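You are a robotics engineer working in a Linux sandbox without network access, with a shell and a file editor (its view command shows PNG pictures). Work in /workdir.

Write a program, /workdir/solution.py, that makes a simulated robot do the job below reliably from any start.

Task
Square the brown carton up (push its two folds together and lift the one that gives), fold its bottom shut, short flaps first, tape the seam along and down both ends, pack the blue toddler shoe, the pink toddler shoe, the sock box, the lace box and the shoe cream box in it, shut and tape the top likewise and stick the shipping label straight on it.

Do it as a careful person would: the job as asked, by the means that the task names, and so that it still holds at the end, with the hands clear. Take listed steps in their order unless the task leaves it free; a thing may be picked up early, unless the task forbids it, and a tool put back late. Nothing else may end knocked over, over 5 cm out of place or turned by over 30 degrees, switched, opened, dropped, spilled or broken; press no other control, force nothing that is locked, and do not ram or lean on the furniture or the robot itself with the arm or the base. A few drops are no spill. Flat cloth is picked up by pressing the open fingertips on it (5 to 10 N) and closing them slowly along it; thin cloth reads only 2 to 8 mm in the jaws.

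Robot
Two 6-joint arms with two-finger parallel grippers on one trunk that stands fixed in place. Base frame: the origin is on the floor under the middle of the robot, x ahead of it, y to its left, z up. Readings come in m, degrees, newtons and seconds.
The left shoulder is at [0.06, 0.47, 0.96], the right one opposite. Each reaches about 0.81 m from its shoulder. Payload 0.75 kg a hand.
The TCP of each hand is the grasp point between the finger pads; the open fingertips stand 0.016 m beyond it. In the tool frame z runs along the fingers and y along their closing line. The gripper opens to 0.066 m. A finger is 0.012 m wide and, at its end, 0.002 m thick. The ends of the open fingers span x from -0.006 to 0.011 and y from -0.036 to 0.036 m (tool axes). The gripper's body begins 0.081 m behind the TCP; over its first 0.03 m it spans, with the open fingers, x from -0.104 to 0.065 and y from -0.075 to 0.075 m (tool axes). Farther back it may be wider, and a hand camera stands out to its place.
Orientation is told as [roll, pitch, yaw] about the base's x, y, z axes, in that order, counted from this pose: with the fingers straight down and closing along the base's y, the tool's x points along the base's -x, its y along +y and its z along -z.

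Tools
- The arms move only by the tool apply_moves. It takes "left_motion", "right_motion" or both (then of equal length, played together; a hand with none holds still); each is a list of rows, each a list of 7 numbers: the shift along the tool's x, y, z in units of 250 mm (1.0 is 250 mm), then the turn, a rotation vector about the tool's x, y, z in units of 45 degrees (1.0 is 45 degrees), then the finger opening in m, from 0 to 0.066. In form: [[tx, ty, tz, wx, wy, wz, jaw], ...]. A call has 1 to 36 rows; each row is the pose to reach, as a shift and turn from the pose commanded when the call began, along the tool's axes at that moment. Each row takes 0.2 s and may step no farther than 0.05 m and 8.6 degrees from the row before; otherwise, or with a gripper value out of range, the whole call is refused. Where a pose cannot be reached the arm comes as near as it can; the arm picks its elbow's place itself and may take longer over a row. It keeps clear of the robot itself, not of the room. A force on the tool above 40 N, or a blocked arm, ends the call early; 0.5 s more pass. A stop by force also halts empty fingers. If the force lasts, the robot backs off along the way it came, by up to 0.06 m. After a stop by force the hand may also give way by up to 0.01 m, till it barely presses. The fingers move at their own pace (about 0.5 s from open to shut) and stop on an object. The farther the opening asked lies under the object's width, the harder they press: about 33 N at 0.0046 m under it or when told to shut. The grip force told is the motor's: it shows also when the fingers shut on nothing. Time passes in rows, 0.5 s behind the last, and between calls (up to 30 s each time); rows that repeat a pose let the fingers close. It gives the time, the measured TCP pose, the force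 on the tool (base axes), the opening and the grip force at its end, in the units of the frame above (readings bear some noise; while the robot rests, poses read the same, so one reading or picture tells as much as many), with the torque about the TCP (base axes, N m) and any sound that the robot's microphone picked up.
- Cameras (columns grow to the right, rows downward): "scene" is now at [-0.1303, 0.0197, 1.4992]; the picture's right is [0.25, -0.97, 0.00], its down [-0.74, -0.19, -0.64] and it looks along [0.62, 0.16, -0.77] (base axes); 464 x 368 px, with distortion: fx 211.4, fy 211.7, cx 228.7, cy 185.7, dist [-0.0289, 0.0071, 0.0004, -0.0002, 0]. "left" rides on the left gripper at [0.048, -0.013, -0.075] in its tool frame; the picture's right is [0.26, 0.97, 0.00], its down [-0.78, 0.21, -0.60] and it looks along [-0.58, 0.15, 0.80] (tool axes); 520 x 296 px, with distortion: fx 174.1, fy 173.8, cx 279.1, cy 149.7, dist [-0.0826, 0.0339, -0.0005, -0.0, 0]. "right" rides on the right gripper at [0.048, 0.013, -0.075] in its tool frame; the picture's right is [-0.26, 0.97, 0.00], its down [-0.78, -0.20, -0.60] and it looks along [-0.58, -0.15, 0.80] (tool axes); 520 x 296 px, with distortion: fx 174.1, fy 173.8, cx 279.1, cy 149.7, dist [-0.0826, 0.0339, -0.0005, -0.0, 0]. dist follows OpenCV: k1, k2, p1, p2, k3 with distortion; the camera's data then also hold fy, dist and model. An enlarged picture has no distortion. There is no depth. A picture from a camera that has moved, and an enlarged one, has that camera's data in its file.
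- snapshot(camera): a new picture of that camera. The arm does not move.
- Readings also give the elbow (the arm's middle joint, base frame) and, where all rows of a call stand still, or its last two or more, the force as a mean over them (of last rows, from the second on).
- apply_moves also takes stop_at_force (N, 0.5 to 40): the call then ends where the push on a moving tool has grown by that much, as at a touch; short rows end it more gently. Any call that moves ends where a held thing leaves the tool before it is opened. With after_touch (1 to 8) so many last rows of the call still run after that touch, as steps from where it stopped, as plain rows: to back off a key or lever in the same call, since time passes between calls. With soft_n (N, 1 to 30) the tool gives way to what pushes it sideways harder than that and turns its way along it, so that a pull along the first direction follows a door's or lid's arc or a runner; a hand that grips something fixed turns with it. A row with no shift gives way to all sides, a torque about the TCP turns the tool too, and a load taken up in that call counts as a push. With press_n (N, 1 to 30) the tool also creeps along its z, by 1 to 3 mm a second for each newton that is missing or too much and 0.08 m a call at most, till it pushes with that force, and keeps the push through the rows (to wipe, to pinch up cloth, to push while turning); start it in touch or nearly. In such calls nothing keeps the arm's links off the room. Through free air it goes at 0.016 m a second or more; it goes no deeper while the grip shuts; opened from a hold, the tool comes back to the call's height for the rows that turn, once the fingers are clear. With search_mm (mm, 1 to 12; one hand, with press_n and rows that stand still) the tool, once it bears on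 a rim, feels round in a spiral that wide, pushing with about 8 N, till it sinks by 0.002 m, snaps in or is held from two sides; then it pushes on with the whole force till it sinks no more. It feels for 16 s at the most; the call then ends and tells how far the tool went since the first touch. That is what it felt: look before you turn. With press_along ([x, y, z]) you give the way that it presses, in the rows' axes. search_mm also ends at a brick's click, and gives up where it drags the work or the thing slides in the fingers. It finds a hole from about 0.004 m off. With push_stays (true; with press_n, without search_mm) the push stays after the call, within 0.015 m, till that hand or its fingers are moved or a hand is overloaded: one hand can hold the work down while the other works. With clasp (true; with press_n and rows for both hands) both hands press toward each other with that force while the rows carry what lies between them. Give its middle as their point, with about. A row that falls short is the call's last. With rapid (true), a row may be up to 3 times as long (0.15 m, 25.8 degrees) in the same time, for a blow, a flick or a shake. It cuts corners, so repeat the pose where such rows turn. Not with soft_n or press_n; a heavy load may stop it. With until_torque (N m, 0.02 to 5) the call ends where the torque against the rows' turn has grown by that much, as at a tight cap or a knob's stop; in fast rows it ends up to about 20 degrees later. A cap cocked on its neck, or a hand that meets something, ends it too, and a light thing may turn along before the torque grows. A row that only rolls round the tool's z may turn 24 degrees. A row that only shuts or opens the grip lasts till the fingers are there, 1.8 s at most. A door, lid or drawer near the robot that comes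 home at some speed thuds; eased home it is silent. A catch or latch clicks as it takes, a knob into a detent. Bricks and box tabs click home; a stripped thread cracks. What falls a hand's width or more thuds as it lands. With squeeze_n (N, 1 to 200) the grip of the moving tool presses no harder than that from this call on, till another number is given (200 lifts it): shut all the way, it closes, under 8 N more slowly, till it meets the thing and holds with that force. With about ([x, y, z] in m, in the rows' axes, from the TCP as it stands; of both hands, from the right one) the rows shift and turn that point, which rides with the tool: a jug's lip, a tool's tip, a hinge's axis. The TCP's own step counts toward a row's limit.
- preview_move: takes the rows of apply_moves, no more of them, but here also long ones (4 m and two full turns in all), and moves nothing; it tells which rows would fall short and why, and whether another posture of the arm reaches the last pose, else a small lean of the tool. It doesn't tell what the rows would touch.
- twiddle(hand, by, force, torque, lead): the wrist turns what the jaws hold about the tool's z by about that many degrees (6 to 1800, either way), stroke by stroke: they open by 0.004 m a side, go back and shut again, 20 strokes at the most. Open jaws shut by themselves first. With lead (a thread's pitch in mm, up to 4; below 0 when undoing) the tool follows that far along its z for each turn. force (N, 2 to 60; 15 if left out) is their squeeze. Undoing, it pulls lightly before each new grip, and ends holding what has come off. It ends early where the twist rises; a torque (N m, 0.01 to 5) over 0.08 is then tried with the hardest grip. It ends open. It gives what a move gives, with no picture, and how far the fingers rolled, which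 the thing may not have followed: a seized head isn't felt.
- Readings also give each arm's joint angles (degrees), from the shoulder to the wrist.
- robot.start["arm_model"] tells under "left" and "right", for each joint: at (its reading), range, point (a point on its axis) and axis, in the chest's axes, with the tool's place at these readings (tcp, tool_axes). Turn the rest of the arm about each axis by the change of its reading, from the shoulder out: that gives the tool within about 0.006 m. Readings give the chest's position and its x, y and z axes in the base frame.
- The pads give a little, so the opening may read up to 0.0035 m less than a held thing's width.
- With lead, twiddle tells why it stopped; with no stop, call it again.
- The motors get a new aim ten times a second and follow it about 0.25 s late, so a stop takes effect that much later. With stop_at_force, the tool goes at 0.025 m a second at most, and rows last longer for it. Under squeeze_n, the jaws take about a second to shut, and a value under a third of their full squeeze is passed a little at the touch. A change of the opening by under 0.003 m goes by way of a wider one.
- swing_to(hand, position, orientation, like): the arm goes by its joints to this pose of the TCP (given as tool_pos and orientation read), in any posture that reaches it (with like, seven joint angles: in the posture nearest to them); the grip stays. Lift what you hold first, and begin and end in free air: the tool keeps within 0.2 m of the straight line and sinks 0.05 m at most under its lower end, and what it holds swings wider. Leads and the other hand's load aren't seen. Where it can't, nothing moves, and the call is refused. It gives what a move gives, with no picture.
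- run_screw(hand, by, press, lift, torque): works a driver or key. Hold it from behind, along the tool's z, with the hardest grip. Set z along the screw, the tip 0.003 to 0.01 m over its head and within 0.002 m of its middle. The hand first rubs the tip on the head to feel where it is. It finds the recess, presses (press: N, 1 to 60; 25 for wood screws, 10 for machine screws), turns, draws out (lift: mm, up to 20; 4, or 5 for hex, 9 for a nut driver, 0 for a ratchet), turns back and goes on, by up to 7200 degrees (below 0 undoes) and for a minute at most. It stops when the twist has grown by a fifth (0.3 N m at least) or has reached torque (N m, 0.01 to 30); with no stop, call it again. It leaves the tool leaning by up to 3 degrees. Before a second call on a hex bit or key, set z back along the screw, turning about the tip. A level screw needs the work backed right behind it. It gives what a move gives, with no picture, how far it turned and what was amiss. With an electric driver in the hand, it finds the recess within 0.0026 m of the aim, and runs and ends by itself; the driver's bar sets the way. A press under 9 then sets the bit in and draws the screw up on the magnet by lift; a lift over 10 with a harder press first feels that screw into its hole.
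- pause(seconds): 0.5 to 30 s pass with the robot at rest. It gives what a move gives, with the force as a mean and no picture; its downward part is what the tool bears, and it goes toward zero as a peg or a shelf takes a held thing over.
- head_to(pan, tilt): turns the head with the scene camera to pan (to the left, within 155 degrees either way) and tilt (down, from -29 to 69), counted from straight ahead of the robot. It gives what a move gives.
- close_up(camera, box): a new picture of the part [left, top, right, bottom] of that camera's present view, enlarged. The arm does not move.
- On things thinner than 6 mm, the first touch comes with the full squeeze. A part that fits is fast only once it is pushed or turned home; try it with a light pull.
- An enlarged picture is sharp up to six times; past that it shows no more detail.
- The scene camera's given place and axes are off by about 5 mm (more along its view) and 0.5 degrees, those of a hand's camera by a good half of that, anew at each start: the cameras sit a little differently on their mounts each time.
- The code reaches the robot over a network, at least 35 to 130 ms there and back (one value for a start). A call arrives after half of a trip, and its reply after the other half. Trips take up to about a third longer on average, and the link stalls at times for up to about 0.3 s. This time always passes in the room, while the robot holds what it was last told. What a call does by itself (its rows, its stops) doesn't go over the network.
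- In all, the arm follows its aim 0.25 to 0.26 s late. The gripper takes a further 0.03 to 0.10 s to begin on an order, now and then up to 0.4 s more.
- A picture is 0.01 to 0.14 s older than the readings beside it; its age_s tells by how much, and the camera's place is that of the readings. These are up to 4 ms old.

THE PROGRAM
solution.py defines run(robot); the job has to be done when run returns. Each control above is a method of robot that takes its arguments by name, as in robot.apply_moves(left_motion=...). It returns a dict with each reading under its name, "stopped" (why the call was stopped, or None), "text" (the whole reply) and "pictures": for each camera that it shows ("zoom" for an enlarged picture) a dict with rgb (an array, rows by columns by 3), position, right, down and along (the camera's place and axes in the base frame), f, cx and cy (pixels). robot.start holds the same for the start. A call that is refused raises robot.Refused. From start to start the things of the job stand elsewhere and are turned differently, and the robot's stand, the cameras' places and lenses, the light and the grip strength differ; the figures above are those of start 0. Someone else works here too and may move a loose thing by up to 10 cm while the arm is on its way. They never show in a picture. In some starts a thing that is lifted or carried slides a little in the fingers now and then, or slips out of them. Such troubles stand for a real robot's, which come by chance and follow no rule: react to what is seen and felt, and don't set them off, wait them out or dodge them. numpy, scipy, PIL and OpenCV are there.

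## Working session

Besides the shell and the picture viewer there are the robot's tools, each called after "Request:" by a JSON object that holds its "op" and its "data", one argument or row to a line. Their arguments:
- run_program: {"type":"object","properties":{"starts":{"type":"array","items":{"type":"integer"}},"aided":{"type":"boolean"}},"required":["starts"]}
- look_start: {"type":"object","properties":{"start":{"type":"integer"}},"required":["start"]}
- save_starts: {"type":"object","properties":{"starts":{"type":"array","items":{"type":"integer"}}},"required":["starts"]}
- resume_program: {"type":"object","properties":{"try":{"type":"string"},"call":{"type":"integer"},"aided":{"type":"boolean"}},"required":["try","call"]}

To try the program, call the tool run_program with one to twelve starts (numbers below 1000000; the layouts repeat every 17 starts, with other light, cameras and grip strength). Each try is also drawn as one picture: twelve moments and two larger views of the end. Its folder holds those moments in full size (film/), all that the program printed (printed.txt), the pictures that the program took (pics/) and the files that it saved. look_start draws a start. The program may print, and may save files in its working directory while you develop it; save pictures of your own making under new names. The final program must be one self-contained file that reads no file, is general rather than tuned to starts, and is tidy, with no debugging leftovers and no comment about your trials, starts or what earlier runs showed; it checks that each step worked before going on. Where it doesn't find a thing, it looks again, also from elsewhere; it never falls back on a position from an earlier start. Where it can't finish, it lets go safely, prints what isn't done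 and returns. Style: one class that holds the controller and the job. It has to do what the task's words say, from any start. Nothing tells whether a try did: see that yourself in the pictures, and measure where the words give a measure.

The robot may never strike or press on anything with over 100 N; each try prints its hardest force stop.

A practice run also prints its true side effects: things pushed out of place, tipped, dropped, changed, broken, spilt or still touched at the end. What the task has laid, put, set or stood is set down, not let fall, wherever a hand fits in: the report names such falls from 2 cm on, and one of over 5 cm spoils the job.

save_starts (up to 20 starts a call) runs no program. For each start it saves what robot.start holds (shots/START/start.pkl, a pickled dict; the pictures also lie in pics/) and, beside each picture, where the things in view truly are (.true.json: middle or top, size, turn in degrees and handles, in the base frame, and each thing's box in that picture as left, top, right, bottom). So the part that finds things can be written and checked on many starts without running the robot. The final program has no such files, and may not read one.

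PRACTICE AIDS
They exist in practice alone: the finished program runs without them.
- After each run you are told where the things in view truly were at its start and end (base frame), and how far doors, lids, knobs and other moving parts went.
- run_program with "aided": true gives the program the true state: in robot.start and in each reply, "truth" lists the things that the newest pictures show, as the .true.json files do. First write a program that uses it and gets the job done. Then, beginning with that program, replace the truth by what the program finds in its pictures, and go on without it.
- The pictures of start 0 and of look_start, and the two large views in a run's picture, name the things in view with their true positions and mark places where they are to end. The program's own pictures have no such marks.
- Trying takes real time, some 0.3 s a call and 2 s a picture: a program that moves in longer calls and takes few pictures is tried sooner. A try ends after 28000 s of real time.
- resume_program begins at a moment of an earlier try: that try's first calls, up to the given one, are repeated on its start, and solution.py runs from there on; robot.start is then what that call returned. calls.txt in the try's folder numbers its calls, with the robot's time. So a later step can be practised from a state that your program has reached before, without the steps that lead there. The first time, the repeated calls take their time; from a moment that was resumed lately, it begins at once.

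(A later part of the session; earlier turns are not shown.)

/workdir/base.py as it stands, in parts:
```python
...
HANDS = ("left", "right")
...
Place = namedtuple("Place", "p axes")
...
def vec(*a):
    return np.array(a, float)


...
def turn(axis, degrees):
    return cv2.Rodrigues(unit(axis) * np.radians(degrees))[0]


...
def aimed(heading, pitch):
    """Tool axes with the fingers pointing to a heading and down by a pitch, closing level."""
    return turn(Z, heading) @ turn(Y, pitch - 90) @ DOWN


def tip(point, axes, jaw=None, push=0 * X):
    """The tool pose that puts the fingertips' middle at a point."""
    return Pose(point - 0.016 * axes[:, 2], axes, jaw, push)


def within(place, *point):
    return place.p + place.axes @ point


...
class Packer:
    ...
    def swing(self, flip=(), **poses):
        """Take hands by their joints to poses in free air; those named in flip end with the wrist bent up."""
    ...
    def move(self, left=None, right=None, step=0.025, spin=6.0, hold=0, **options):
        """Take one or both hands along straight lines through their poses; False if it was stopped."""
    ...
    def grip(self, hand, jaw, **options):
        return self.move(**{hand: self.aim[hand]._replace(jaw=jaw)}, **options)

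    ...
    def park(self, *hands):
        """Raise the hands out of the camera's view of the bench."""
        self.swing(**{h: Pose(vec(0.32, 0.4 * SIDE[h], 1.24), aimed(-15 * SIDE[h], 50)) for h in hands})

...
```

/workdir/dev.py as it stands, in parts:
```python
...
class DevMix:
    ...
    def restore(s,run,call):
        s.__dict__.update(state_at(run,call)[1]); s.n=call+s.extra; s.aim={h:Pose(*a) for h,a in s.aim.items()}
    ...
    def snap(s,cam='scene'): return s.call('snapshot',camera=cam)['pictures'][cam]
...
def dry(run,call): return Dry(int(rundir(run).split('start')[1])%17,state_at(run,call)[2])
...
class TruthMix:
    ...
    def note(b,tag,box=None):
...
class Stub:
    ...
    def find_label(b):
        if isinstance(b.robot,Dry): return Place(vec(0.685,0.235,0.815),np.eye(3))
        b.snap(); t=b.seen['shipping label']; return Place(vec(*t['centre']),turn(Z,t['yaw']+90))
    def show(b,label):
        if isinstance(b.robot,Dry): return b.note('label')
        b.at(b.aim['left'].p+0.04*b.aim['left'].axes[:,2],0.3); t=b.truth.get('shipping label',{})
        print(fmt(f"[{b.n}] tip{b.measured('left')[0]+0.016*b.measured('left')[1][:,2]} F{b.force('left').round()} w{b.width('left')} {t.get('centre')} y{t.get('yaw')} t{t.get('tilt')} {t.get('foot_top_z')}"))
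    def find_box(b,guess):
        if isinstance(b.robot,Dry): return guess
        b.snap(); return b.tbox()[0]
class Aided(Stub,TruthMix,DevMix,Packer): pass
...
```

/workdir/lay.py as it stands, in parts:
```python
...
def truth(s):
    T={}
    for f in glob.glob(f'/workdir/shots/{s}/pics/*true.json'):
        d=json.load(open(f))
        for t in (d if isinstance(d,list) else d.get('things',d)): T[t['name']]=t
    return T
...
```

```bash
cd /workdir && cat dev.py && cat d.sh && cat solution.py && cat mont.py && cat lay.py
```

```text
import sys,os,time,pickle,glob,json
import numpy as np, cv2, warnings; warnings.simplefilter("ignore")
from base import *
from lib import proj,ray,onz,loadpic
np.set_printoptions(precision=3,suppress=True,linewidth=160)
class DevMix:
    n=0; truth={}; seen={}
    def __init__(s,robot):
        s.extra=('scene' not in robot.start.get('pictures',{}))+('left_tool_pos' not in robot.start)
        if 'scene' not in robot.start.get('pictures',{}): robot.start.setdefault('pictures',{}).update(robot.snapshot(camera='scene')['pictures'])
        if 'left_tool_pos' not in robot.start: robot.start.update({k:v for k,v in robot.pause(seconds=0.5).items() if k!='pictures'})
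        super().__init__(robot)
    def call(s,name,**k):
        r=super().call(name,**k); s.n+=1
        if r.get('truth'): s.truth={t['name']:t for t in r['truth']}; s.seen={**s.seen,**s.truth}
        if r.get('stopped'): print('STOP',s.n,r['stopped'][:90])
        for k,v in r.items():
            if 'reach' in k or 'sound' in k or 'hear' in k: print('!!',s.n,k[:10],str(v)[:110])
        if 'left_tool_pos' in r and not getattr(s.robot,'dry',0)==1:
            with open('state.pkl','ab') as f: pickle.dump((r['time_s'],{k:v for k,v in s.__dict__.items() if k not in('robot','reading','sc','scene','extra')},{k:v for k,v in r.items() if k not in('pictures',)}),f)
        return r
    def restore(s,run,call):
        s.__dict__.update(state_at(run,call)[1]); s.n=call+s.extra; s.aim={h:Pose(*a) for h,a in s.aim.items()}
    def rep(s,tag='',hs=HANDS):
        o=f"[{s.n}] {tag}"
        for h in hs:
            p,R=s.measured(h)
            o+=f" {h[0]}{p} e{np.round((p-s.aim[h][0])*1e3).astype(int)} F{np.round(s.force(h)).astype(int)} w{s.width(h)}"
        print(' '.join(o.split()))
    def tru(s,tag='',names=('brown carton','brown carton inside')):
        T=s.truth; o=[]
        for n,t in sorted(T.items()):
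            if 'now' in t and abs(t['now'])>0.6: o.append(''.join(w[0] for w in n.split()[2:])+f"={t['now']:.0f}")
        for n in names:
            if n in T: o.append(f"{n.split()[-1]}{T[n].get('centre',T[n].get('top'))} y{T[n]['yaw']:.0f} t{T[n].get('tilt','')}")
        print(f'[{s.n}]',tag,' '.join(o))
    def snap(s,cam='scene'): return s.call('snapshot',camera=cam)['pictures'][cam]
    def at(s,P,size,cam='scene'):
        P=np.asarray(P,float)
        if cam=='scene':
            if not hasattr(s,'sc'): s.sc=s.snap()
            pic=s.sc; W,H=464,368
        else:
            p,R=s.measured(cam); g=SIDE[cam]
            pic=dict(position=p+R@vec(0.048,-0.013*g,-0.075),right=R@vec(0.26*g,0.97,0),down=R@vec(-0.78,0.21*g,-0.6),along=R@vec(-0.58,0.15*g,0.8),f=174.1,cx=279.1,cy=149.7); W,H=520,296
        u,v=proj(pic,P); w=min(size/2/np.linalg.norm(P-pic['position'])*pic['f'],W/2-1); h=w*H/W
        u=np.clip(u,w,W-w); v=np.clip(v,h,H-h)
        return s.call('close_up',camera=cam,box=[int(b) for b in (u-w,v-h,u+w,v+h)])['pictures']['zoom']
class Dev(DevMix,Packer): pass
def states(run):
    o=[]
    with open(rundir(run)+'/state.pkl','rb') as f:
        try:
            while True: o.append(pickle.load(f))
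        except EOFError: return o
class Dry:
    dry=1
    class Refused(Exception): pass
    def __init__(s,start=14,reading=None):
        s.start=pickle.load(open(f'/workdir/shots/{start}/start.pkl','rb')); s.start.update(reading or {}); s.start={k:v for k,v in s.start.items() if k!='heard' and 'reach' not in k}; s.start['stopped']=None; s.r=dict(s.start)
    def put(s,h,p,R,q):
        s.r=dict(s.r); s.r[h+'_tool_pos']=list(p); s.r[h+'_orientation']=Rot.from_matrix(R@DOWN).as_euler('xyz',degrees=True); s.r[h+'_joint angles']=np.insert(q,2,0)
    def swing_to(s,hand,position,orientation,like):
        q=np.delete(like,2); s.put(hand,*forward(hand,q)[:2],q); print('  swing',hand[0],q.astype(int)); return s.r
    def apply_moves(s,**k):
        for h in HANDS:
            if h+'_motion' in k:
                p0=np.array(s.r[h+'_tool_pos']); R0=Rot.from_euler('xyz',s.r[h+'_orientation'],degrees=True).as_matrix()@DOWN; q=np.delete(s.r[h+'_joint angles'],2)
                for w in np.array(k[h+'_motion']):
                    p=p0+R0@w[:3]*0.25; R=R0@Rot.from_rotvec(w[3:6]*45,degrees=True).as_matrix(); q=nearest(h,p,R,q)
                s.put(h,p,R,q); s.r[h+'_gripper_width']=w[6]
                if os.environ.get('Q'): print('  q',h[0],q.astype(int))
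        return s.r
    def pause(s,**k): return s.r
    def head_to(s,**k): return dict(s.r,pictures=s.start['pictures'])
    def snapshot(s,camera): return {'pictures':s.start['pictures']}
    def close_up(s,camera,box): return {'pictures':{'zoom':s.start['pictures'][camera]}}
def true_carton(T):
    """middle, axes (length toward the left wall, front->back, bottom->top), rack angle"""
    g=lambda n:T.get('brown carton '+n)
    W={w:g(w+' wall') for w in ('left','right','back') if g(w+' wall')}
    phi=[180-t['now'] if w=='back' else t['now'] for w,t in W.items()]
    phi=phi[0] if phi else 90.
    c,s=cs(phi); d=vec(-c,s,0); n=vec(s,c,0)
    A=[];B=[]
    loc={'left':0.125*X,'right':-0.125*X,'back':0.085*d,'front':-0.085*d}; out={'left':n,'right':-n,'back':Y,'front':-Y}
    for w,t in W.items(): A.append(loc[w]+0.00175*out[w]);B.append(t['centre'])
    for w in loc:
        for e,sg in (('bottom',-1),('top',1)):
            t=g(f'{w} {e} flap')
            if t:
                a=loc[w]+0.00175*out[w]+sg*Z*(0.052 if w in('left','right') else 0.0555); ax=np.cross(sg*Z,-out[w])
                for k in (-0.08,0.08): A.append(a+k*ax); B.append(vec(*t['pivot'])+k*vec(*t['axis']))
    A=np.array(A);B=np.array(B)
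    R=Rot.align_vectors(B-B.mean(0),A-A.mean(0))[0].as_matrix(); p=B.mean(0)-R@A.mean(0)
    return p,R,phi,np.abs(A@R.T+p-B).max()
def _tc(s,tag=''):
    try:
        p,R,phi,e=true_carton(s.truth)
        s.tru(f"{tag} c{p} yaw{np.degrees(np.arctan2(-R[0,0],R[1,0])):.0f} ax{np.round(R[:,2],2)}",()); return p,R
    except Exception as e: print('no truth'); return vec(0.36,0.1,0.88),np.column_stack([Y,X,-Z])
DevMix.tc=_tc
def both(L): return {h:[o[h] for o in L] for h in L[0]}
def state_at(run,call):
    L=[l.split() for l in open(rundir(run)+'/calls.txt')]
    later=sum(int(l[0])>call and l[3] not in('snapshot','close_up') for l in L)
    return states(run)[-1-later]
def rundir(run): return glob.glob('/workdir/runs/%03d*'%run)[0] if isinstance(run,int) else '/workdir/runs/'+run
def dry(run,call): return Dry(int(rundir(run).split('start')[1])%17,state_at(run,call)[2])
def _see(b,t,p=1,C=vec(0.38,0.08,0.92),size=0.6):
    if p: b.at(C,size)
    b.rep(); c,R=b.tc(t); return c,turn(Z,np.degrees(np.arctan2(-R[0,0],R[1,0])))
DevMix.see=_see
def true_gun(T):
    t=T['red tape gun']; c=vec(*t['centre']); d=vec(*t['handles'][0])-c; best=[]
    def res(x):
        R=Rot.from_rotvec(x).as_matrix()
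        return np.r_[(R@vec(-0.0933,-0.017,0)-d)*1000,np.degrees(np.arccos(np.clip(R[2,2],-1,1)))-t['tilt'],(np.abs(R[2])@t['size']-np.ptp(t['foot_top_z']))*500]
    return c,res
def _tg(b,tag='',guess=None):
    if 'red tape gun' not in b.truth or isinstance(b.robot,Dry): return
    c,res=true_gun(b.truth); p,T=b.measured('left')
    r=least_squares(res,Rot.from_matrix(T@b.held[1]).as_rotvec()); R=Rot.from_rotvec(r.x).as_matrix(); P=c+R@vec(0.141,-0.05,0)
    print(' '.join(f"[{b.n}] {tag} roller{P} u{R[:,0].round(2)} w{R[:,2].round(2)} inhand{(T.T@(P-p)*1000).round()} {Rot.from_matrix(DOWN.T@T.T@R).as_rotvec(degrees=True).round()} fit{r.cost:.0f}".split()))
    return T.T@(P-p),T.T@R
DevMix.tg=_tg
def _gunkit(b,c,A):
    top=c+0.0573*Z
    def gun(y,z,lean=0,F=(0,0),x=0):
        T=A@turn(X,-lean)@np.column_stack([-Z,-Y,-X])@b.held[1].T
        return Pose(top+A@vec(x,y,z)-T@b.held[0],T,0,3.5*Z+A@vec(0,*F),np.cross(T@b.held[0],A@vec(0,*F)+1.5*Z))
    def see(t,y=-0.12,z=-0.01,p=1,size=0.22):
        if p: b.at(top+A@vec(0,y,z),size)
        if isinstance(b.robot,Dry) or 'red tape gun' not in b.truth: return b.held
        cc,R,phi,_=true_carton(b.truth); g,res=true_gun(b.truth); p,T=b.measured('left'); B=turn(Z,np.degrees(np.arctan2(-R[0,0],R[1,0])))
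        W=Rot.from_rotvec(least_squares(res,Rot.from_matrix(T@b.held[1]).as_rotvec()).x).as_matrix(); P=g+W@vec(0.141,-0.05,0); u=B.T@W[:,0]
        fl=[t['now'] for n,t in b.truth.items() if 'flap' in n and ('front' in n or 'back' in n) and t['now']>20]
        print(' '.join(f"[{b.n}] {t} roller{(B.T@(P-cc-0.0573*Z)*1000).round()} lean{np.degrees(np.arctan2(-u[1],-u[2])):.0f} side{np.degrees(np.arcsin(u[0])):.0f} inhand{(T.T@(P-p)*1000).round()} e{(A.T@(p-b.aim['left'].p)*1000).round()} F{(A.T@b.force('left')).round()} M{(A.T@b.reading['left_wrist_torque']).round(1)} w{b.width('left')} box{(A.T@(cc-c)*1000).round()} {fl}".replace('. ',' ').replace('.]',']').split()))
        return T.T@(P-p),T.T@W
    return gun,see
DevMix.gunkit=_gunkit
def _cal14(b):
    b.offset={'left':vec(-1.6,-0.4,0.3,3.5,3.2,0),'right':vec(0.5,0,-0.1,0.5,0.8,0)}
    for h in HANDS:
        q=nearest(h,*b.aim[h][:2],b.joints(h)); p,R,_=forward(h,q+b.offset[h]); b.aim[h]=b.aim[h]._replace(p=p,axes=R)
DevMix.cal14=_cal14
M14=vec(5,5.5,-5.2,-0.4,-0.6,-0.5)
def loadview(f,mount=np.zeros(6)):
    d=json.load(open(f[:-4]+'.json')); ax=Rot.from_matrix(np.column_stack([d[k] for k in ('right','down','along')])).as_matrix()
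    return remounted(View(cv2.imread(f)[...,::-1].copy(),vec(*d['position']),ax,d['f'],vec(d['cx'],d['cy'])),mount)
def ortho(v,c,R,w,h,k=2000):
    g=np.stack(np.meshgrid(np.arange(-w/2,w/2,1/k),np.arange(h/2,-h/2,-1/k)),-1)
    return cv2.remap(v.rgb,project(v,c+g@R[:,:2].T).astype('f'),None,1)
def grid(im,k=2000,d=0.02):
    h,w=im.shape[:2]; im=im.copy()
    for i in range(-20,21):
        col=(0,255,0) if i==0 else (0,160,255); x=int(w/2+i*d*k); y=int(h/2+i*d*k)
        if 0<=x<w: im[::4,x]=col
        if 0<=y<h: im[y,::4]=col
    return im
def save(im): cv2.imwrite('/workdir/pics/a.png',np.ascontiguousarray(im[...,::-1]))

def fmt(x): return ' '.join(str(x).replace('. ',' ').replace('.]',']').split()).replace('[ ','[')
class TruthMix:
    def tbox(b):
        c,R,phi,_=true_carton(b.truth); y=R[:,0]*np.sign(R[1,0]+R[0,0]); return Place(c+0.0573*Z,turn(Z,np.degrees(np.arctan2(-y[0],y[1])))),R,phi
    def tgun(b):
        g,res=true_gun(b.truth); p,T=b.measured('left')
        W=Rot.from_rotvec(least_squares(res,Rot.from_matrix(T@b.held[1]).as_rotvec()).x).as_matrix(); return g+W@GUN_ROLLER,W
    def note(b,tag,box=None):
        if isinstance(b.robot,Dry): print(' ',tag,b.joints('left').astype(int),b.joints('right').astype(int)); return
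        b.at(vec(0.38,0.1,0.88),0.6); o=f'[{b.n}] {tag}'
        try:
            B,R,phi=b.tbox(); o+=f" box{B.p} {np.degrees(np.arctan2(B.axes[1,0],B.axes[0,0])):.0f} tilt{np.degrees(np.arccos(abs(R[2,2]))):.0f} rack{phi:.0f} "
            e='top' if R[2,2]>0 else 'bottom'; o+=' '.join(f"{w[0]}{b.truth[n]['now']:.0f}" for w in ('left','right','front','back') if (n:=f'brown carton {w} {e} flap') in b.truth)
        except Exception: B=Place(0*X,np.eye(3))
        for h in HANDS[:1 if box else 2]: o+=f" {h[0].upper()} e{(B.axes.T@(b.measured(h)[0]-b.aim[h].p)*1000).round()} F{(B.axes.T@b.force(h)).round()} w{b.width(h)*1000:.0f}"
        if box and 'red tape gun' in b.truth:
            P,W=b.tgun(); u=B.axes.T@W[:,0]; p,T=b.measured('left')
            o+=f" roller{(B.axes.T@(P-B.p)*1000).round()} lean{np.degrees(np.arctan2(-u[1],-u[2])):.0f} side{np.degrees(np.arcsin(u[0])):.0f} inhand{(T.T@(P-p)*1000).round()}"
        print(fmt(o))
class Stub:
    def find_gun(b):
        if isinstance(b.robot,Dry): return Place(vec(0.479,0.416,0.769),turn(Z,10))
        b.snap(); t=b.seen.get('red tape gun',dict(centre=(0.479,0.416,0.769),yaw=10)); return Place(vec(*t['centre']),turn(Z,t['yaw']))
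    def find_roller(b):
        if isinstance(b.robot,Dry): return b.held
        b.snap(); P,W=b.tgun(); p,T=b.measured('left'); return Place(T.T@(P-p),T.T@W)
    def find_label(b):
        if isinstance(b.robot,Dry): return Place(vec(0.685,0.235,0.815),np.eye(3))
        b.snap(); t=b.seen['shipping label']; return Place(vec(*t['centre']),turn(Z,t['yaw']+90))
    def show(b,label):
        if isinstance(b.robot,Dry): return b.note('label')
        b.at(b.aim['left'].p+0.04*b.aim['left'].axes[:,2],0.3); t=b.truth.get('shipping label',{})
        print(fmt(f"[{b.n}] tip{b.measured('left')[0]+0.016*b.measured('left')[1][:,2]} F{b.force('left').round()} w{b.width('left')} {t.get('centre')} y{t.get('yaw')} t{t.get('tilt')} {t.get('foot_top_z')}"))
    def find_box(b,guess):
        if isinstance(b.robot,Dry): return guess
        b.snap(); return b.tbox()[0]
class Aided(Stub,TruthMix,DevMix,Packer): pass

def guarded(f):
    def g(robot):
        try: f(robot)
        except Exception as e:
            import traceback; print('ERR',repr(e)[:300],[f'{x.name}:{x.lineno}' for x in traceback.extract_tb(e.__traceback__)][1:])
    return g
#!/bin/bash
cd /workdir; python3 solution.py 2>&1 | grep -v '^\[' | grep -v 'no truth' | grep -v '^    ' | tail -${1:-20}
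import sys
sys.path.insert(0,'/workdir')
from dev import *
AT=57,243
@guarded
def run(robot):
    b=Aided(robot); b.restore(*AT)
    box=b.find_box(Place(vec(0.364,0.018,0.855),turn(Z,-33))); goal=Place(vec(0.405,0.085,0.855),turn(Z,-46))
    b.slide(box,goal); box=b.find_box(goal)
    b.shut(box); b.note('held'); box=b.find_box(box)
    b.tape(box); b.note('done')
if __name__=='__main__': run(dry(*AT))
#!/usr/bin/env python3
# mont.py RUN [cols] [width] [sel...] -> pics/a.png
import sys,glob,cv2,numpy as np,os
run=sorted(glob.glob('/workdir/runs/*'))[-1] if sys.argv[1]=='-' else glob.glob(f'/workdir/runs/{int(sys.argv[1]):03d}_*')[0]
cols=int(sys.argv[2]); w=int(sys.argv[3])
fs=sorted(glob.glob(run+'/pics/*.png'),key=lambda f:int(os.path.basename(f).split('_')[0]))
fs=[f for f in fs if not os.path.basename(f).startswith('000')]
if len(sys.argv)>4:
    if sys.argv[4]=='film': fs=sorted(glob.glob(run+'/film/*.png'))
    elif sys.argv[4].startswith('g:'): fs=sorted(glob.glob(run+'/'+sys.argv[4][2:]))
    elif ':' in sys.argv[4]: fs=eval('fs['+sys.argv[4]+']')
    else: fs=[fs[int(i)] for i in sys.argv[4:]]
ims=[]
for f in fs:
    im=cv2.imread(f); s=min(w/im.shape[1],0.8*w/im.shape[0]); im=cv2.resize(im,None,fx=s,fy=s,interpolation=cv2.INTER_AREA if s<1 else cv2.INTER_CUBIC)
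    cv2.putText(im,os.path.basename(f)[:-4],(3,14),0,0.45,(0,255,255),1); ims.append(im)
h=max(i.shape[0] for i in ims); rows=-(-len(ims)//cols)
out=np.zeros((rows*h,cols*w,3),np.uint8)
for k,im in enumerate(ims): out[k//cols*h:k//cols*h+im.shape[0],k%cols*w:k%cols*w+im.shape[1]]=im[:,:w]
cv2.imwrite('/workdir/pics/a.png',out); print(run,len(fs),out.shape)
import json,glob,cv2,numpy as np
def truth(s):
    T={}
    for f in glob.glob(f'/workdir/shots/{s}/pics/*true.json'):
        d=json.load(open(f))
        for t in (d if isinstance(d,list) else d.get('things',d)): T[t['name']]=t
    return T
if __name__=='__main__':
    ims=[]
    for s in range(17):
        T=truth(s); im=np.full((230,390,3),255,np.uint8)
        px=lambda p:(int((0.8-p[1])*270),int((0.95-p[0])*270))
        def rect(c,a,b,yaw,col,off=0):
            u=np.array([np.cos(np.radians(yaw)),np.sin(np.radians(yaw))]); v=np.array([-u[1],u[0]]); c=np.array(c[:2])+off*u
            cv2.polylines(im,[np.array([px(c+i*a/2*u+j*b/2*v) for i,j in((1,1),(1,-1),(-1,-1),(-1,1))])],True,col,1)
        for y in np.arange(-0.6,0.8,0.2): cv2.line(im,px((0.1,y)),px((0.95,y)),(150,)*3 if abs(y)<0.01 else (230,)*3)
        for x in (0.2,0.4,0.6,0.8): cv2.line(im,px((x,-0.7)),px((x,0.8)),(230,)*3)
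        for n,col in (('blue toddler shoe',(255,0,0)),('pink toddler shoe',(255,0,255)),('sock box',(0,100,255)),('lace box',(0,180,180)),('shoe cream box',(0,150,0)),('shipping label',(0,0,0))):
            if n in T: t=T[n]; rect(t['centre'],*t['size'][:2],t['yaw'],col)
        t=T['brown carton inside']; rect(np.array(t['top'])+[0.05,0,0],0.42,0.28,t['yaw'],(0,70,140),0.085)
        cv2.putText(im,str(s),(3,14),0,0.5,(0,0,0)); im[:,-1]=0; im[-1]=0; ims.append(im)
    ims+= [ims[0]*0]*3
    cv2.imwrite('pics/a.png',np.vstack([np.hstack(ims[i:i+4]) for i in range(0,20,4)]))
```

```bash
cd /workdir && python3 mont.py 68 5 300 'g:pics/*zoom.png' && ls runs/068*/ && python3 -c "
from lay import *
for s in range(17):
    T=truth(s); t=T.get('shipping label'); print(s,t and (t['centre'],t['yaw'],t['size']), [ (n,T[n]['centre'],T[n]['yaw']) for n in T if 'feeder' in n or 'dispenser' in n])
print(truth(14)['shipping label']); print(list(truth(14)))"
```

```text
/workdir/runs/068_start14 17 (960, 1500, 3)
calls.txt
film
film.png
pics
printed.txt
solution.py
state.pkl
0 ([0.694, 0.45, 0.815], -61.0, [0.076, 0.114, 0.0]) []
1 ([0.605, 0.219, 0.815], -90.0, [0.076, 0.114, 0.0]) []
2 ([0.671, 0.3, 0.815], -53.0, [0.076, 0.114, 0.0]) []
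3 ([0.7, 0.3, 0.815], -104.0, [0.076, 0.114, 0.0]) []
4 ([0.583, 0.336, 0.815], -102.0, [0.076, 0.114, 0.0]) [('label feeder', [0.608, 0.33, 0.777], -102.0)]
5 ([0.608, 0.234, 0.815], -89.0, [0.076, 0.114, 0.0]) []
6 ([0.694, 0.284, 0.815], -53.0, [0.076, 0.114, 0.0]) []
7 ([0.653, 0.347, 0.815], -121.0, [0.076, 0.114, 0.0]) []
8 ([0.697, 0.328, 0.815], -101.0, [0.076, 0.114, 0.0]) []
9 ([0.654, 0.247, 0.815], -70.0, [0.076, 0.114, 0.0]) []
10 ([0.585, 0.335, 0.815], -90.0, [0.076, 0.114, 0.0]) [('label feeder', [0.611, 0.335, 0.777], -90.0)]
11 ([0.735, 0.325, 0.815], -84.0, [0.076, 0.114, 0.0]) []
12 ([0.759, 0.303, 0.815], -58.0, [0.076, 0.114, 0.0]) []
13 ([0.722, 0.225, 0.815], -125.0, [0.076, 0.114, 0.0]) []
14 ([0.685, 0.235, 0.815], -90.0, [0.076, 0.114, 0.0]) []
15 ([0.742, 0.297, 0.815], -70.0, [0.076, 0.114, 0.0]) []
16 ([0.709, 0.279, 0.815], -81.0, [0.076, 0.114, 0.0]) []
{'name': 'shipping label', 'centre': [0.685, 0.235, 0.815], 'size': [0.076, 0.114, 0.0], 'yaw': -90.0, 'tilt': 0, 'foot_top_z': [0.814, 0.816], 'box': [287, 208, 320, 233]}
['blue toddler shoe', 'brown carton inside', 'pink toddler shoe', 'sock box', 'lace box', 'shoe cream box', 'shipping label', 'brown carton back bottom flap', 'brown carton front bottom flap', 'brown carton right wall', 'brown carton right bottom flap', 'brown carton left bottom flap', 'brown carton back wall', 'brown carton left wall', 'brown carton back top flap', 'brown carton front top flap']
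```

View /workdir/pics/a.png

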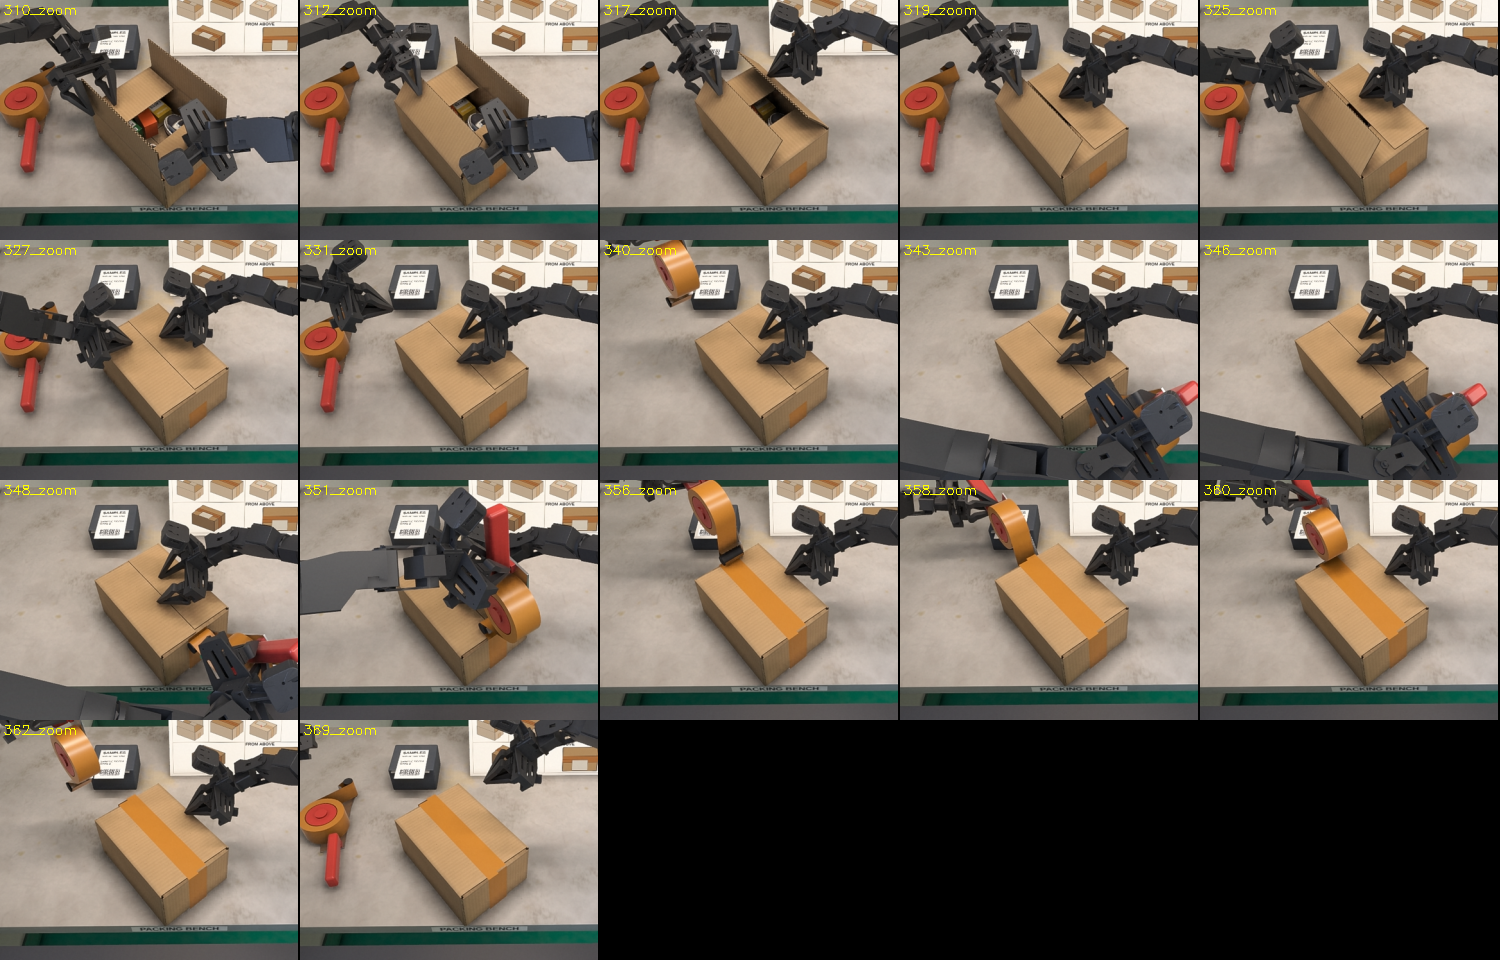

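```bash
cd /workdir && cat > solution.py <<'E'
import sys
sys.path.insert(0,'/workdir')
from dev import *
AT=68,314
@guarded
def run(robot):
    b=Aided(robot); b.restore(*AT)
    box=b.find_box(Place(vec(0.413,0.087,0.855),turn(Z,-51)))
    # shove the box to the right
    R=box.axes@aimed(0,60)
    P=lambda x,z:tip(within(box,x,0,z),R,0.066)
    b.park('right')
    b.swing(left=P(-0.12,0.08)); b.move([P(-0.12,-0.05),P(0.0,-0.05),P(-0.03,-0.05),P(-0.03,0.08)],step=0.012)
    b.note('shoved')
    b.park('left')
    label=b.find_label()
    axes = label.axes @ aimed(0, 30) @ turn(Z, 90)
    pinch = lambda x, z=0, jaw=0.03: tip(within(label, x, 0, z), axes, jaw)
    b.swing(left=pinch(-0.08, 0.12),flip=HANDS)
    b.move(pinch(-0.08)); b.show(label)
    b.move(pinch(-0.042), step=0.008); b.show(label); b.snap('left')
    b.grip("left", 0); b.show(label); b.snap('left')
    b.move(pinch(-0.06, 0.02, 0), step=0.006); b.show(label); b.snap('left')
    b.move(pinch(-0.10, 0.05, 0), step=0.008); b.show(label); b.snap('left')
    b.move(pinch(-0.14, 0.15, 0), step=0.012); b.show(label); b.snap('left')
if __name__=='__main__': run(dry(*AT))
E
./d.sh
```

```text
  shoved [ 45   9 103   5  35  -8] [ 18 -32  92  -3  81   2]
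  label [  33   39  100   63  -32 -130] [ 18 -32  92  -3  81   2]
  label [  30   43   91   67  -28 -138] [ 18 -32  92  -3  81   2]
  label [  30   43   91   67  -28 -138] [ 18 -32  92  -3  81   2]
  label [  32   37   96   69  -29 -139] [ 18 -32  92  -3  81   2]
  label [  35   29  105   71  -31 -139] [ 18 -32  92  -3  81   2]
  label [  38   12  109   95  -32 -164] [ 18 -32  92  -3  81   2]
```

```bash
cd /workdir && sed -i 's/turn(Z, 90)$/turn(Z, -90)/' solution.py && ./d.sh
```

```text
  shoved [ 45   9 103   5  35  -8] [ 18 -32  92  -3  81   2]
  label [ 33  39 100  63 -32  49] [ 18 -32  92  -3  81   2]
  label [ 30  43  91  67 -28  41] [ 18 -32  92  -3  81   2]
  label [ 30  43  91  67 -28  41] [ 18 -32  92  -3  81   2]
  label [ 32  37  96  69 -29  40] [ 18 -32  92  -3  81   2]
  label [ 35  29 105  71 -31  40] [ 18 -32  92  -3  81   2]
  label [ 38  12 109  95 -32  15] [ 18 -32  92  -3  81   2]
```

Request:
{"op": "resume_program", "data": {
  "try": "068_start14",
  "call": 314,
  "aided": true
}}

```text
start 14: the program ran to its end; ended at 626 s after 27 calls; force stops 0; side effects: pk label is still touched; picture: runs/069_start14/film.png
truly, at the start (base frame, m): blue toddler shoe middle [0.444, -0.457, 0.781], turned 1.0 degrees; brown carton inside top [0.405, 0.13, 0.828], turned -90.0 degrees; pink toddler shoe middle [0.594, -0.331, 0.781], turned -108.0 degrees; sock box middle [0.459, -0.301, 0.756], turned 68.0 degrees; lace box middle [0.327, -0.352, 0.752], turned -81.0 degrees; shoe cream box middle [0.485, -0.392, 0.757], turned -89.0 degrees; shipping label middle [0.685, 0.235, 0.815], turned -90.0 degrees; brown carton back bottom flap middle [0.356, -0.04, 0.752], turned to 0.0 degrees (shut 90.0, open 0.0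); brown carton front bottom flap middle [0.356, 0.13, 0.742], turned to 0.0 degrees (shut 90.0, open 0.0); brown carton right wall middle [0.455, -0.08, 0.745], turned to 2.0 degrees (shut 90.0, open 0.0); brown carton right bottom flap middle [0.36, -0.08, 0.745], turned to -0.0 degrees (shut 90.0, open 0.0); brown carton left bottom flap middle [0.36, 0.17, 0.749], turned to 0.0 degrees (shut 90.0, open 0.0); brown carton back wall middle [0.455, -0.04, 0.752], turned to 178.0 degrees (shut 90.0, open 0.0); brown carton left wall middle [0.455, 0.17, 0.749], turned to 2.0 degrees (shut 90.0, open 0.0); brown carton back top flap middle [0.554, -0.04, 0.752], turned to 0.0 degrees (shut 90.0, open 0.0); brown carton front top flap middle [0.554, 0.13, 0.742], turned to 0.0 degrees (shut 90.0, open 0.0)
truly, at the end (base frame, m): brown carton middle [0.523, -0.057, 0.797], turned -144.0 degrees; shipping label middle [0.58, 0.238, 0.947], turned -91.0 degrees; brown carton left top flap middle [0.538, 0.059, 0.849], turned to 89.7 degrees (shut 90.0, open 0.0); brown carton left wall middle [0.572, 0.086, 0.797], turned to 87.8 degrees (shut 90.0, open 0.0); brown carton back top flap middle [0.441, 0.045, 0.853], turned to 89.9 degrees (shut 90.0, open 0.0); label feeder middle [0.707, 0.237, 0.777], turned -91.0 degrees; brown carton back wall middle [0.416, 0.08, 0.797], turned to 92.2 degrees (shut 90.0, open 0.0); brown carton front top flap middle [0.497, -0.022, 0.853], turned to 89.9 degrees (shut 90.0, open 0.0); red tape gun middle [0.491, 0.417, 0.769], turned 13.0 degrees; brown carton right top flap middle [0.401, -0.036, 0.849], turned to 89.7 degrees (shut 90.0, open 0.0); brown carton right wall middle [0.366, -0.062, 0.797], turned to 87.8 degrees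 (shut 90.0, open 0.0)
truly, parts that move: brown carton back bottom flap turns from 90 (shut) to 0 (open) degrees: 0 at the start, 0 to 90 on the way, 90 at the end; brown carton front bottom flap turns from 90 (shut) to 0 (open) degrees: 0 at the start, 0 to 90 on the way, 90 at the end; brown carton right wall turns from 90 (shut) to 0 (open) degrees: 2 at the start, 2 to 87.8 on the way, 87.8 at the end; brown carton right bottom flap turns from 90 (shut) to 0 (open) degrees: -0 at the start, -0 to 89.7 on the way, 89.7 at the end; brown carton left bottom flap turns from 90 (shut) to 0 (open) degrees: 0 at the start, 0 to 89.8 on the way, 89.7 at the end; brown carton back wall turns from 90 (shut) to 0 (open) degrees: 178 at the start, 92.2 to 178 on the way, 92.2 at the end; brown carton left wall turns from 90 (shut) to 0 (open) degrees: 2 at the start, 2 to 87.8 on the way, 87.8 at the end; brown carton back top flap turns from 90 (shut) to 0 (open) degrees: 0 at the start, -0.1 to 90.3 on the way, 89.9 at the end
[321] shoved box[0.469 0.012 0.855] -54 tilt0 rack88 l90 r90 f90 b90 L e[4 3 5] F[0 -0 -3] w66 R e[1 -0 -0] F[-0 1 1] w0
[326] tip[0.61 0.232 0.822] F[-3 2 2] w0.0296 [0.685, 0.235, 0.815] y-90.0 t0 [0.814, 0.816]
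[328] tip[0.65 0.233 0.826] F[-5 2 2] w0.0296 [0.685, 0.235, 0.819] y-90.0 t0 [0.815, 0.823]
[331] tip[0.648 0.232 0.817] F[-9 2 1] w0.0071 [0.687, 0.235, 0.821] y-90.0 t1 [0.816, 0.826]
[334] tip[0.629 0.231 0.841] F[5 -2 -3] w0.0002 [0.669, 0.233, 0.835] y-91.0 t19 [0.815, 0.854]
[337] tip[0.59 0.231 0.872] F[5 -3 -2] w0.0002 [0.622, 0.235, 0.85] y-92.0 t39 [0.815, 0.885]
[340] tip[0.549 0.233 0.971] F[4 -2 -3] w0.0002 [0.58, 0.238, 0.947] y-91.0 t42 [0.909, 0.984]
```

```bash
cd /workdir && python3 mont.py - 4 400 'g:pics/3*[mt].png'
```

```text
/workdir/runs/069_start14 12 (960, 1600, 3)
```

View /workdir/pics/a.png

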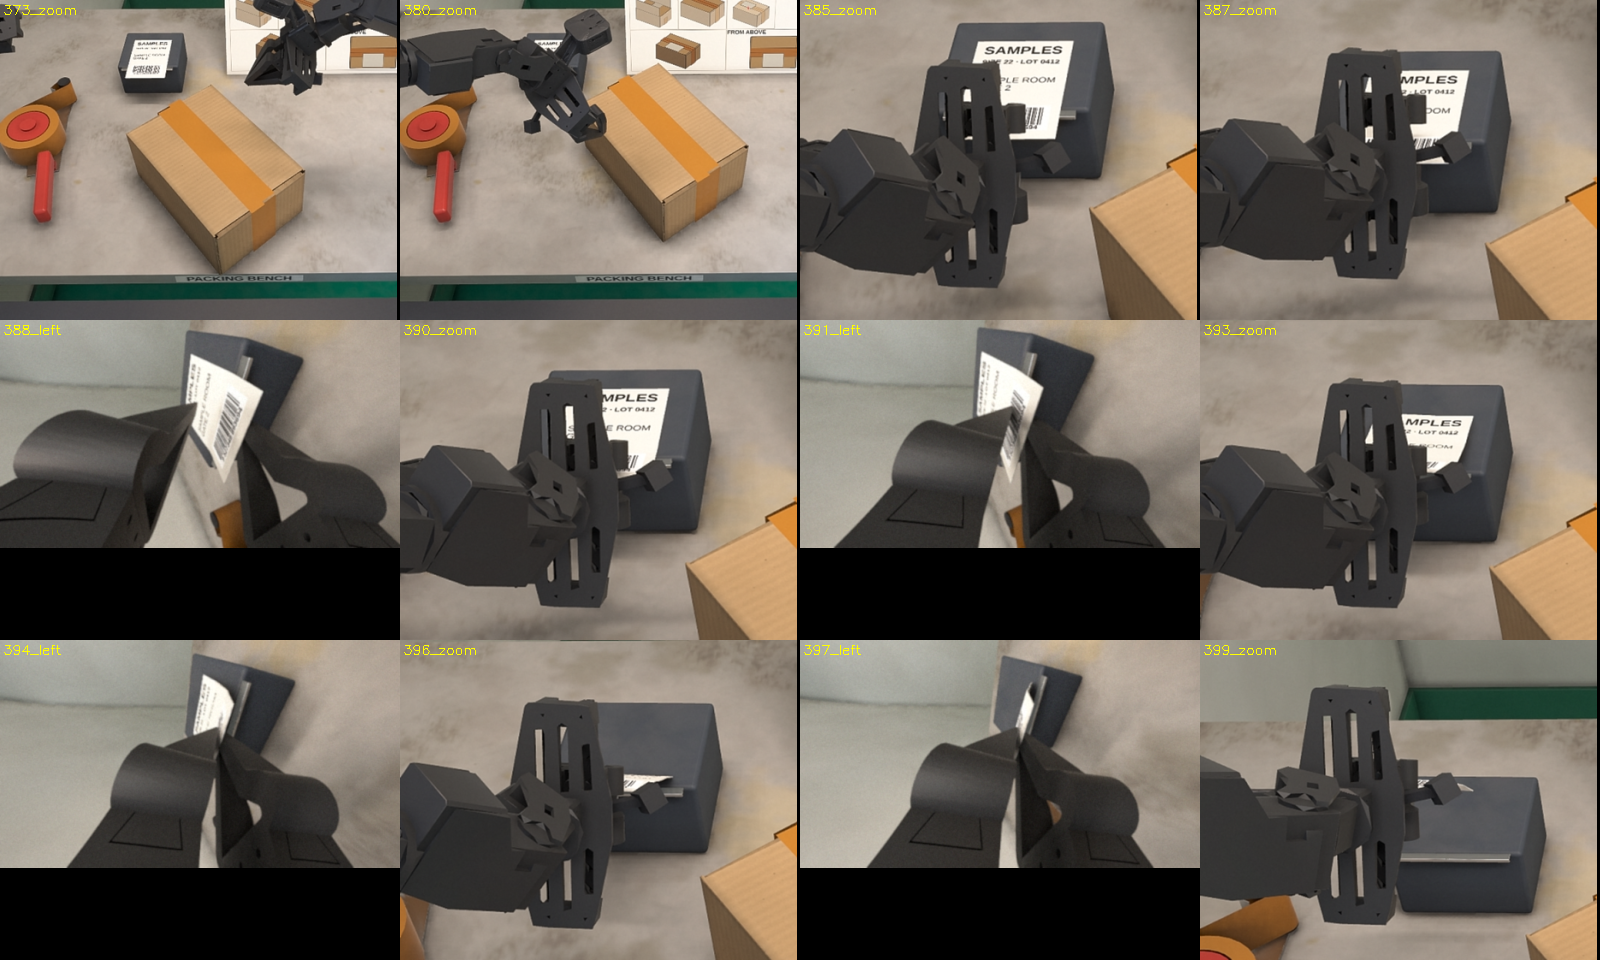

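```bash
cd /workdir && cat > solution.py <<'E'
import sys
sys.path.insert(0,'/workdir')
from dev import *
AT=68,314
@guarded
def run(robot):
    b=Aided(robot); b.restore(*AT)
    box=b.find_box(Place(vec(0.413,0.087,0.855),turn(Z,-51)))
    R=box.axes@aimed(-20,65)
    P=lambda x,y,z:tip(within(box,x,y,z),R,0)
    b.park('right')
    b.swing(left=P(-0.115,0.08,0.08)); b.move([P(-0.115,0.08,-0.04),P(-0.04,0.1,-0.04),P(0.05,0.09,-0.04),P(0.03,0.11,-0.04),P(0.03,0.11,0.08)],step=0.012)
    b.note('shoved')
    b.park('left')
    box=b.find_box(Place(vec(0.43,0.02,0.855),turn(Z,-90)))
    label=b.find_label()
    axes = label.axes @ aimed(0, 30) @ turn(Z, -90)
    pinch = lambda x, z=0, jaw=0.03: tip(within(label, x, 0, z), axes, jaw)
    b.swing(left=pinch(-0.08, 0.12),flip=HANDS)
    b.move([pinch(-0.08,-0.008),pinch(-0.05,-0.008)], step=0.012); b.snap('left')
    b.grip("left", 0); b.show(label); b.snap('left')
    b.move([pinch(-0.06, 0.02, 0),pinch(-0.10, 0.05, 0),pinch(-0.14, 0.15, 0)], step=0.01)
    lay=lambda y,z,pitch,jaw=0: tip(within(box,-0.043,y,z),box.axes@aimed(90,pitch)@turn(Z,-90),jaw)
    rub=lambda x,y,z,f=0: tip(within(box,-0.043+x,y,z),box.axes@aimed(180,50),0,-f*Z)
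    def show():
        b.show(label); b.snap('left')
    b.move(lay(-0.045,0.09,10)); show()
    b.move(lay(-0.045,0.055,18),step=0.008); show()
    b.move(lay(-0.042,0.03,28),step=0.008); show()
    b.move(lay(-0.042,0.012,35),step=0.008); show()
    b.swing(right=rub(0,0.035,0.1)); b.move(right=[rub(0,0.035,0.01),rub(0,0.035,0,8)],step=0.012); show()
    b.move(lay(-0.042,0.016,35,0.014)); show()
    b.move(lay(-0.08,0.016,35,0.014),step=0.006); show()
    b.move(lay(-0.14,0.06,35,0.014),step=0.012); show()
if __name__=='__main__': run(dry(*AT))
E
./d.sh
```

```text
  shoved [ 30  29  70  18  60 -47] [ 18 -32  92  -3  81   2]
  label [ 31  44  93  65 -29  44] [ 18 -32  92  -3  81   2]
  label [ 75  30 102  87 -71  42] [ 18 -32  92  -3  81   2]
  label [ 73  31 101  93 -65  40] [ 18 -32  92  -3  81   2]
  label [ 71  29 100 101 -57  33] [ 18 -32  92  -3  81   2]
  label [ 69  30  98 109 -53  27] [ 18 -32  92  -3  81   2]
  label [ 69  30  98 109 -53  27] [ 44  54  53  35  51 -63]
  label [ 69  29  98 109 -53  27] [ 44  54  53  35  51 -63]
  label [ 75  27 102 110 -56  30] [ 44  54  53  35  51 -63]
  label [ 83  20 104 117 -64  27] [ 44  54  53  35  51 -63]
```

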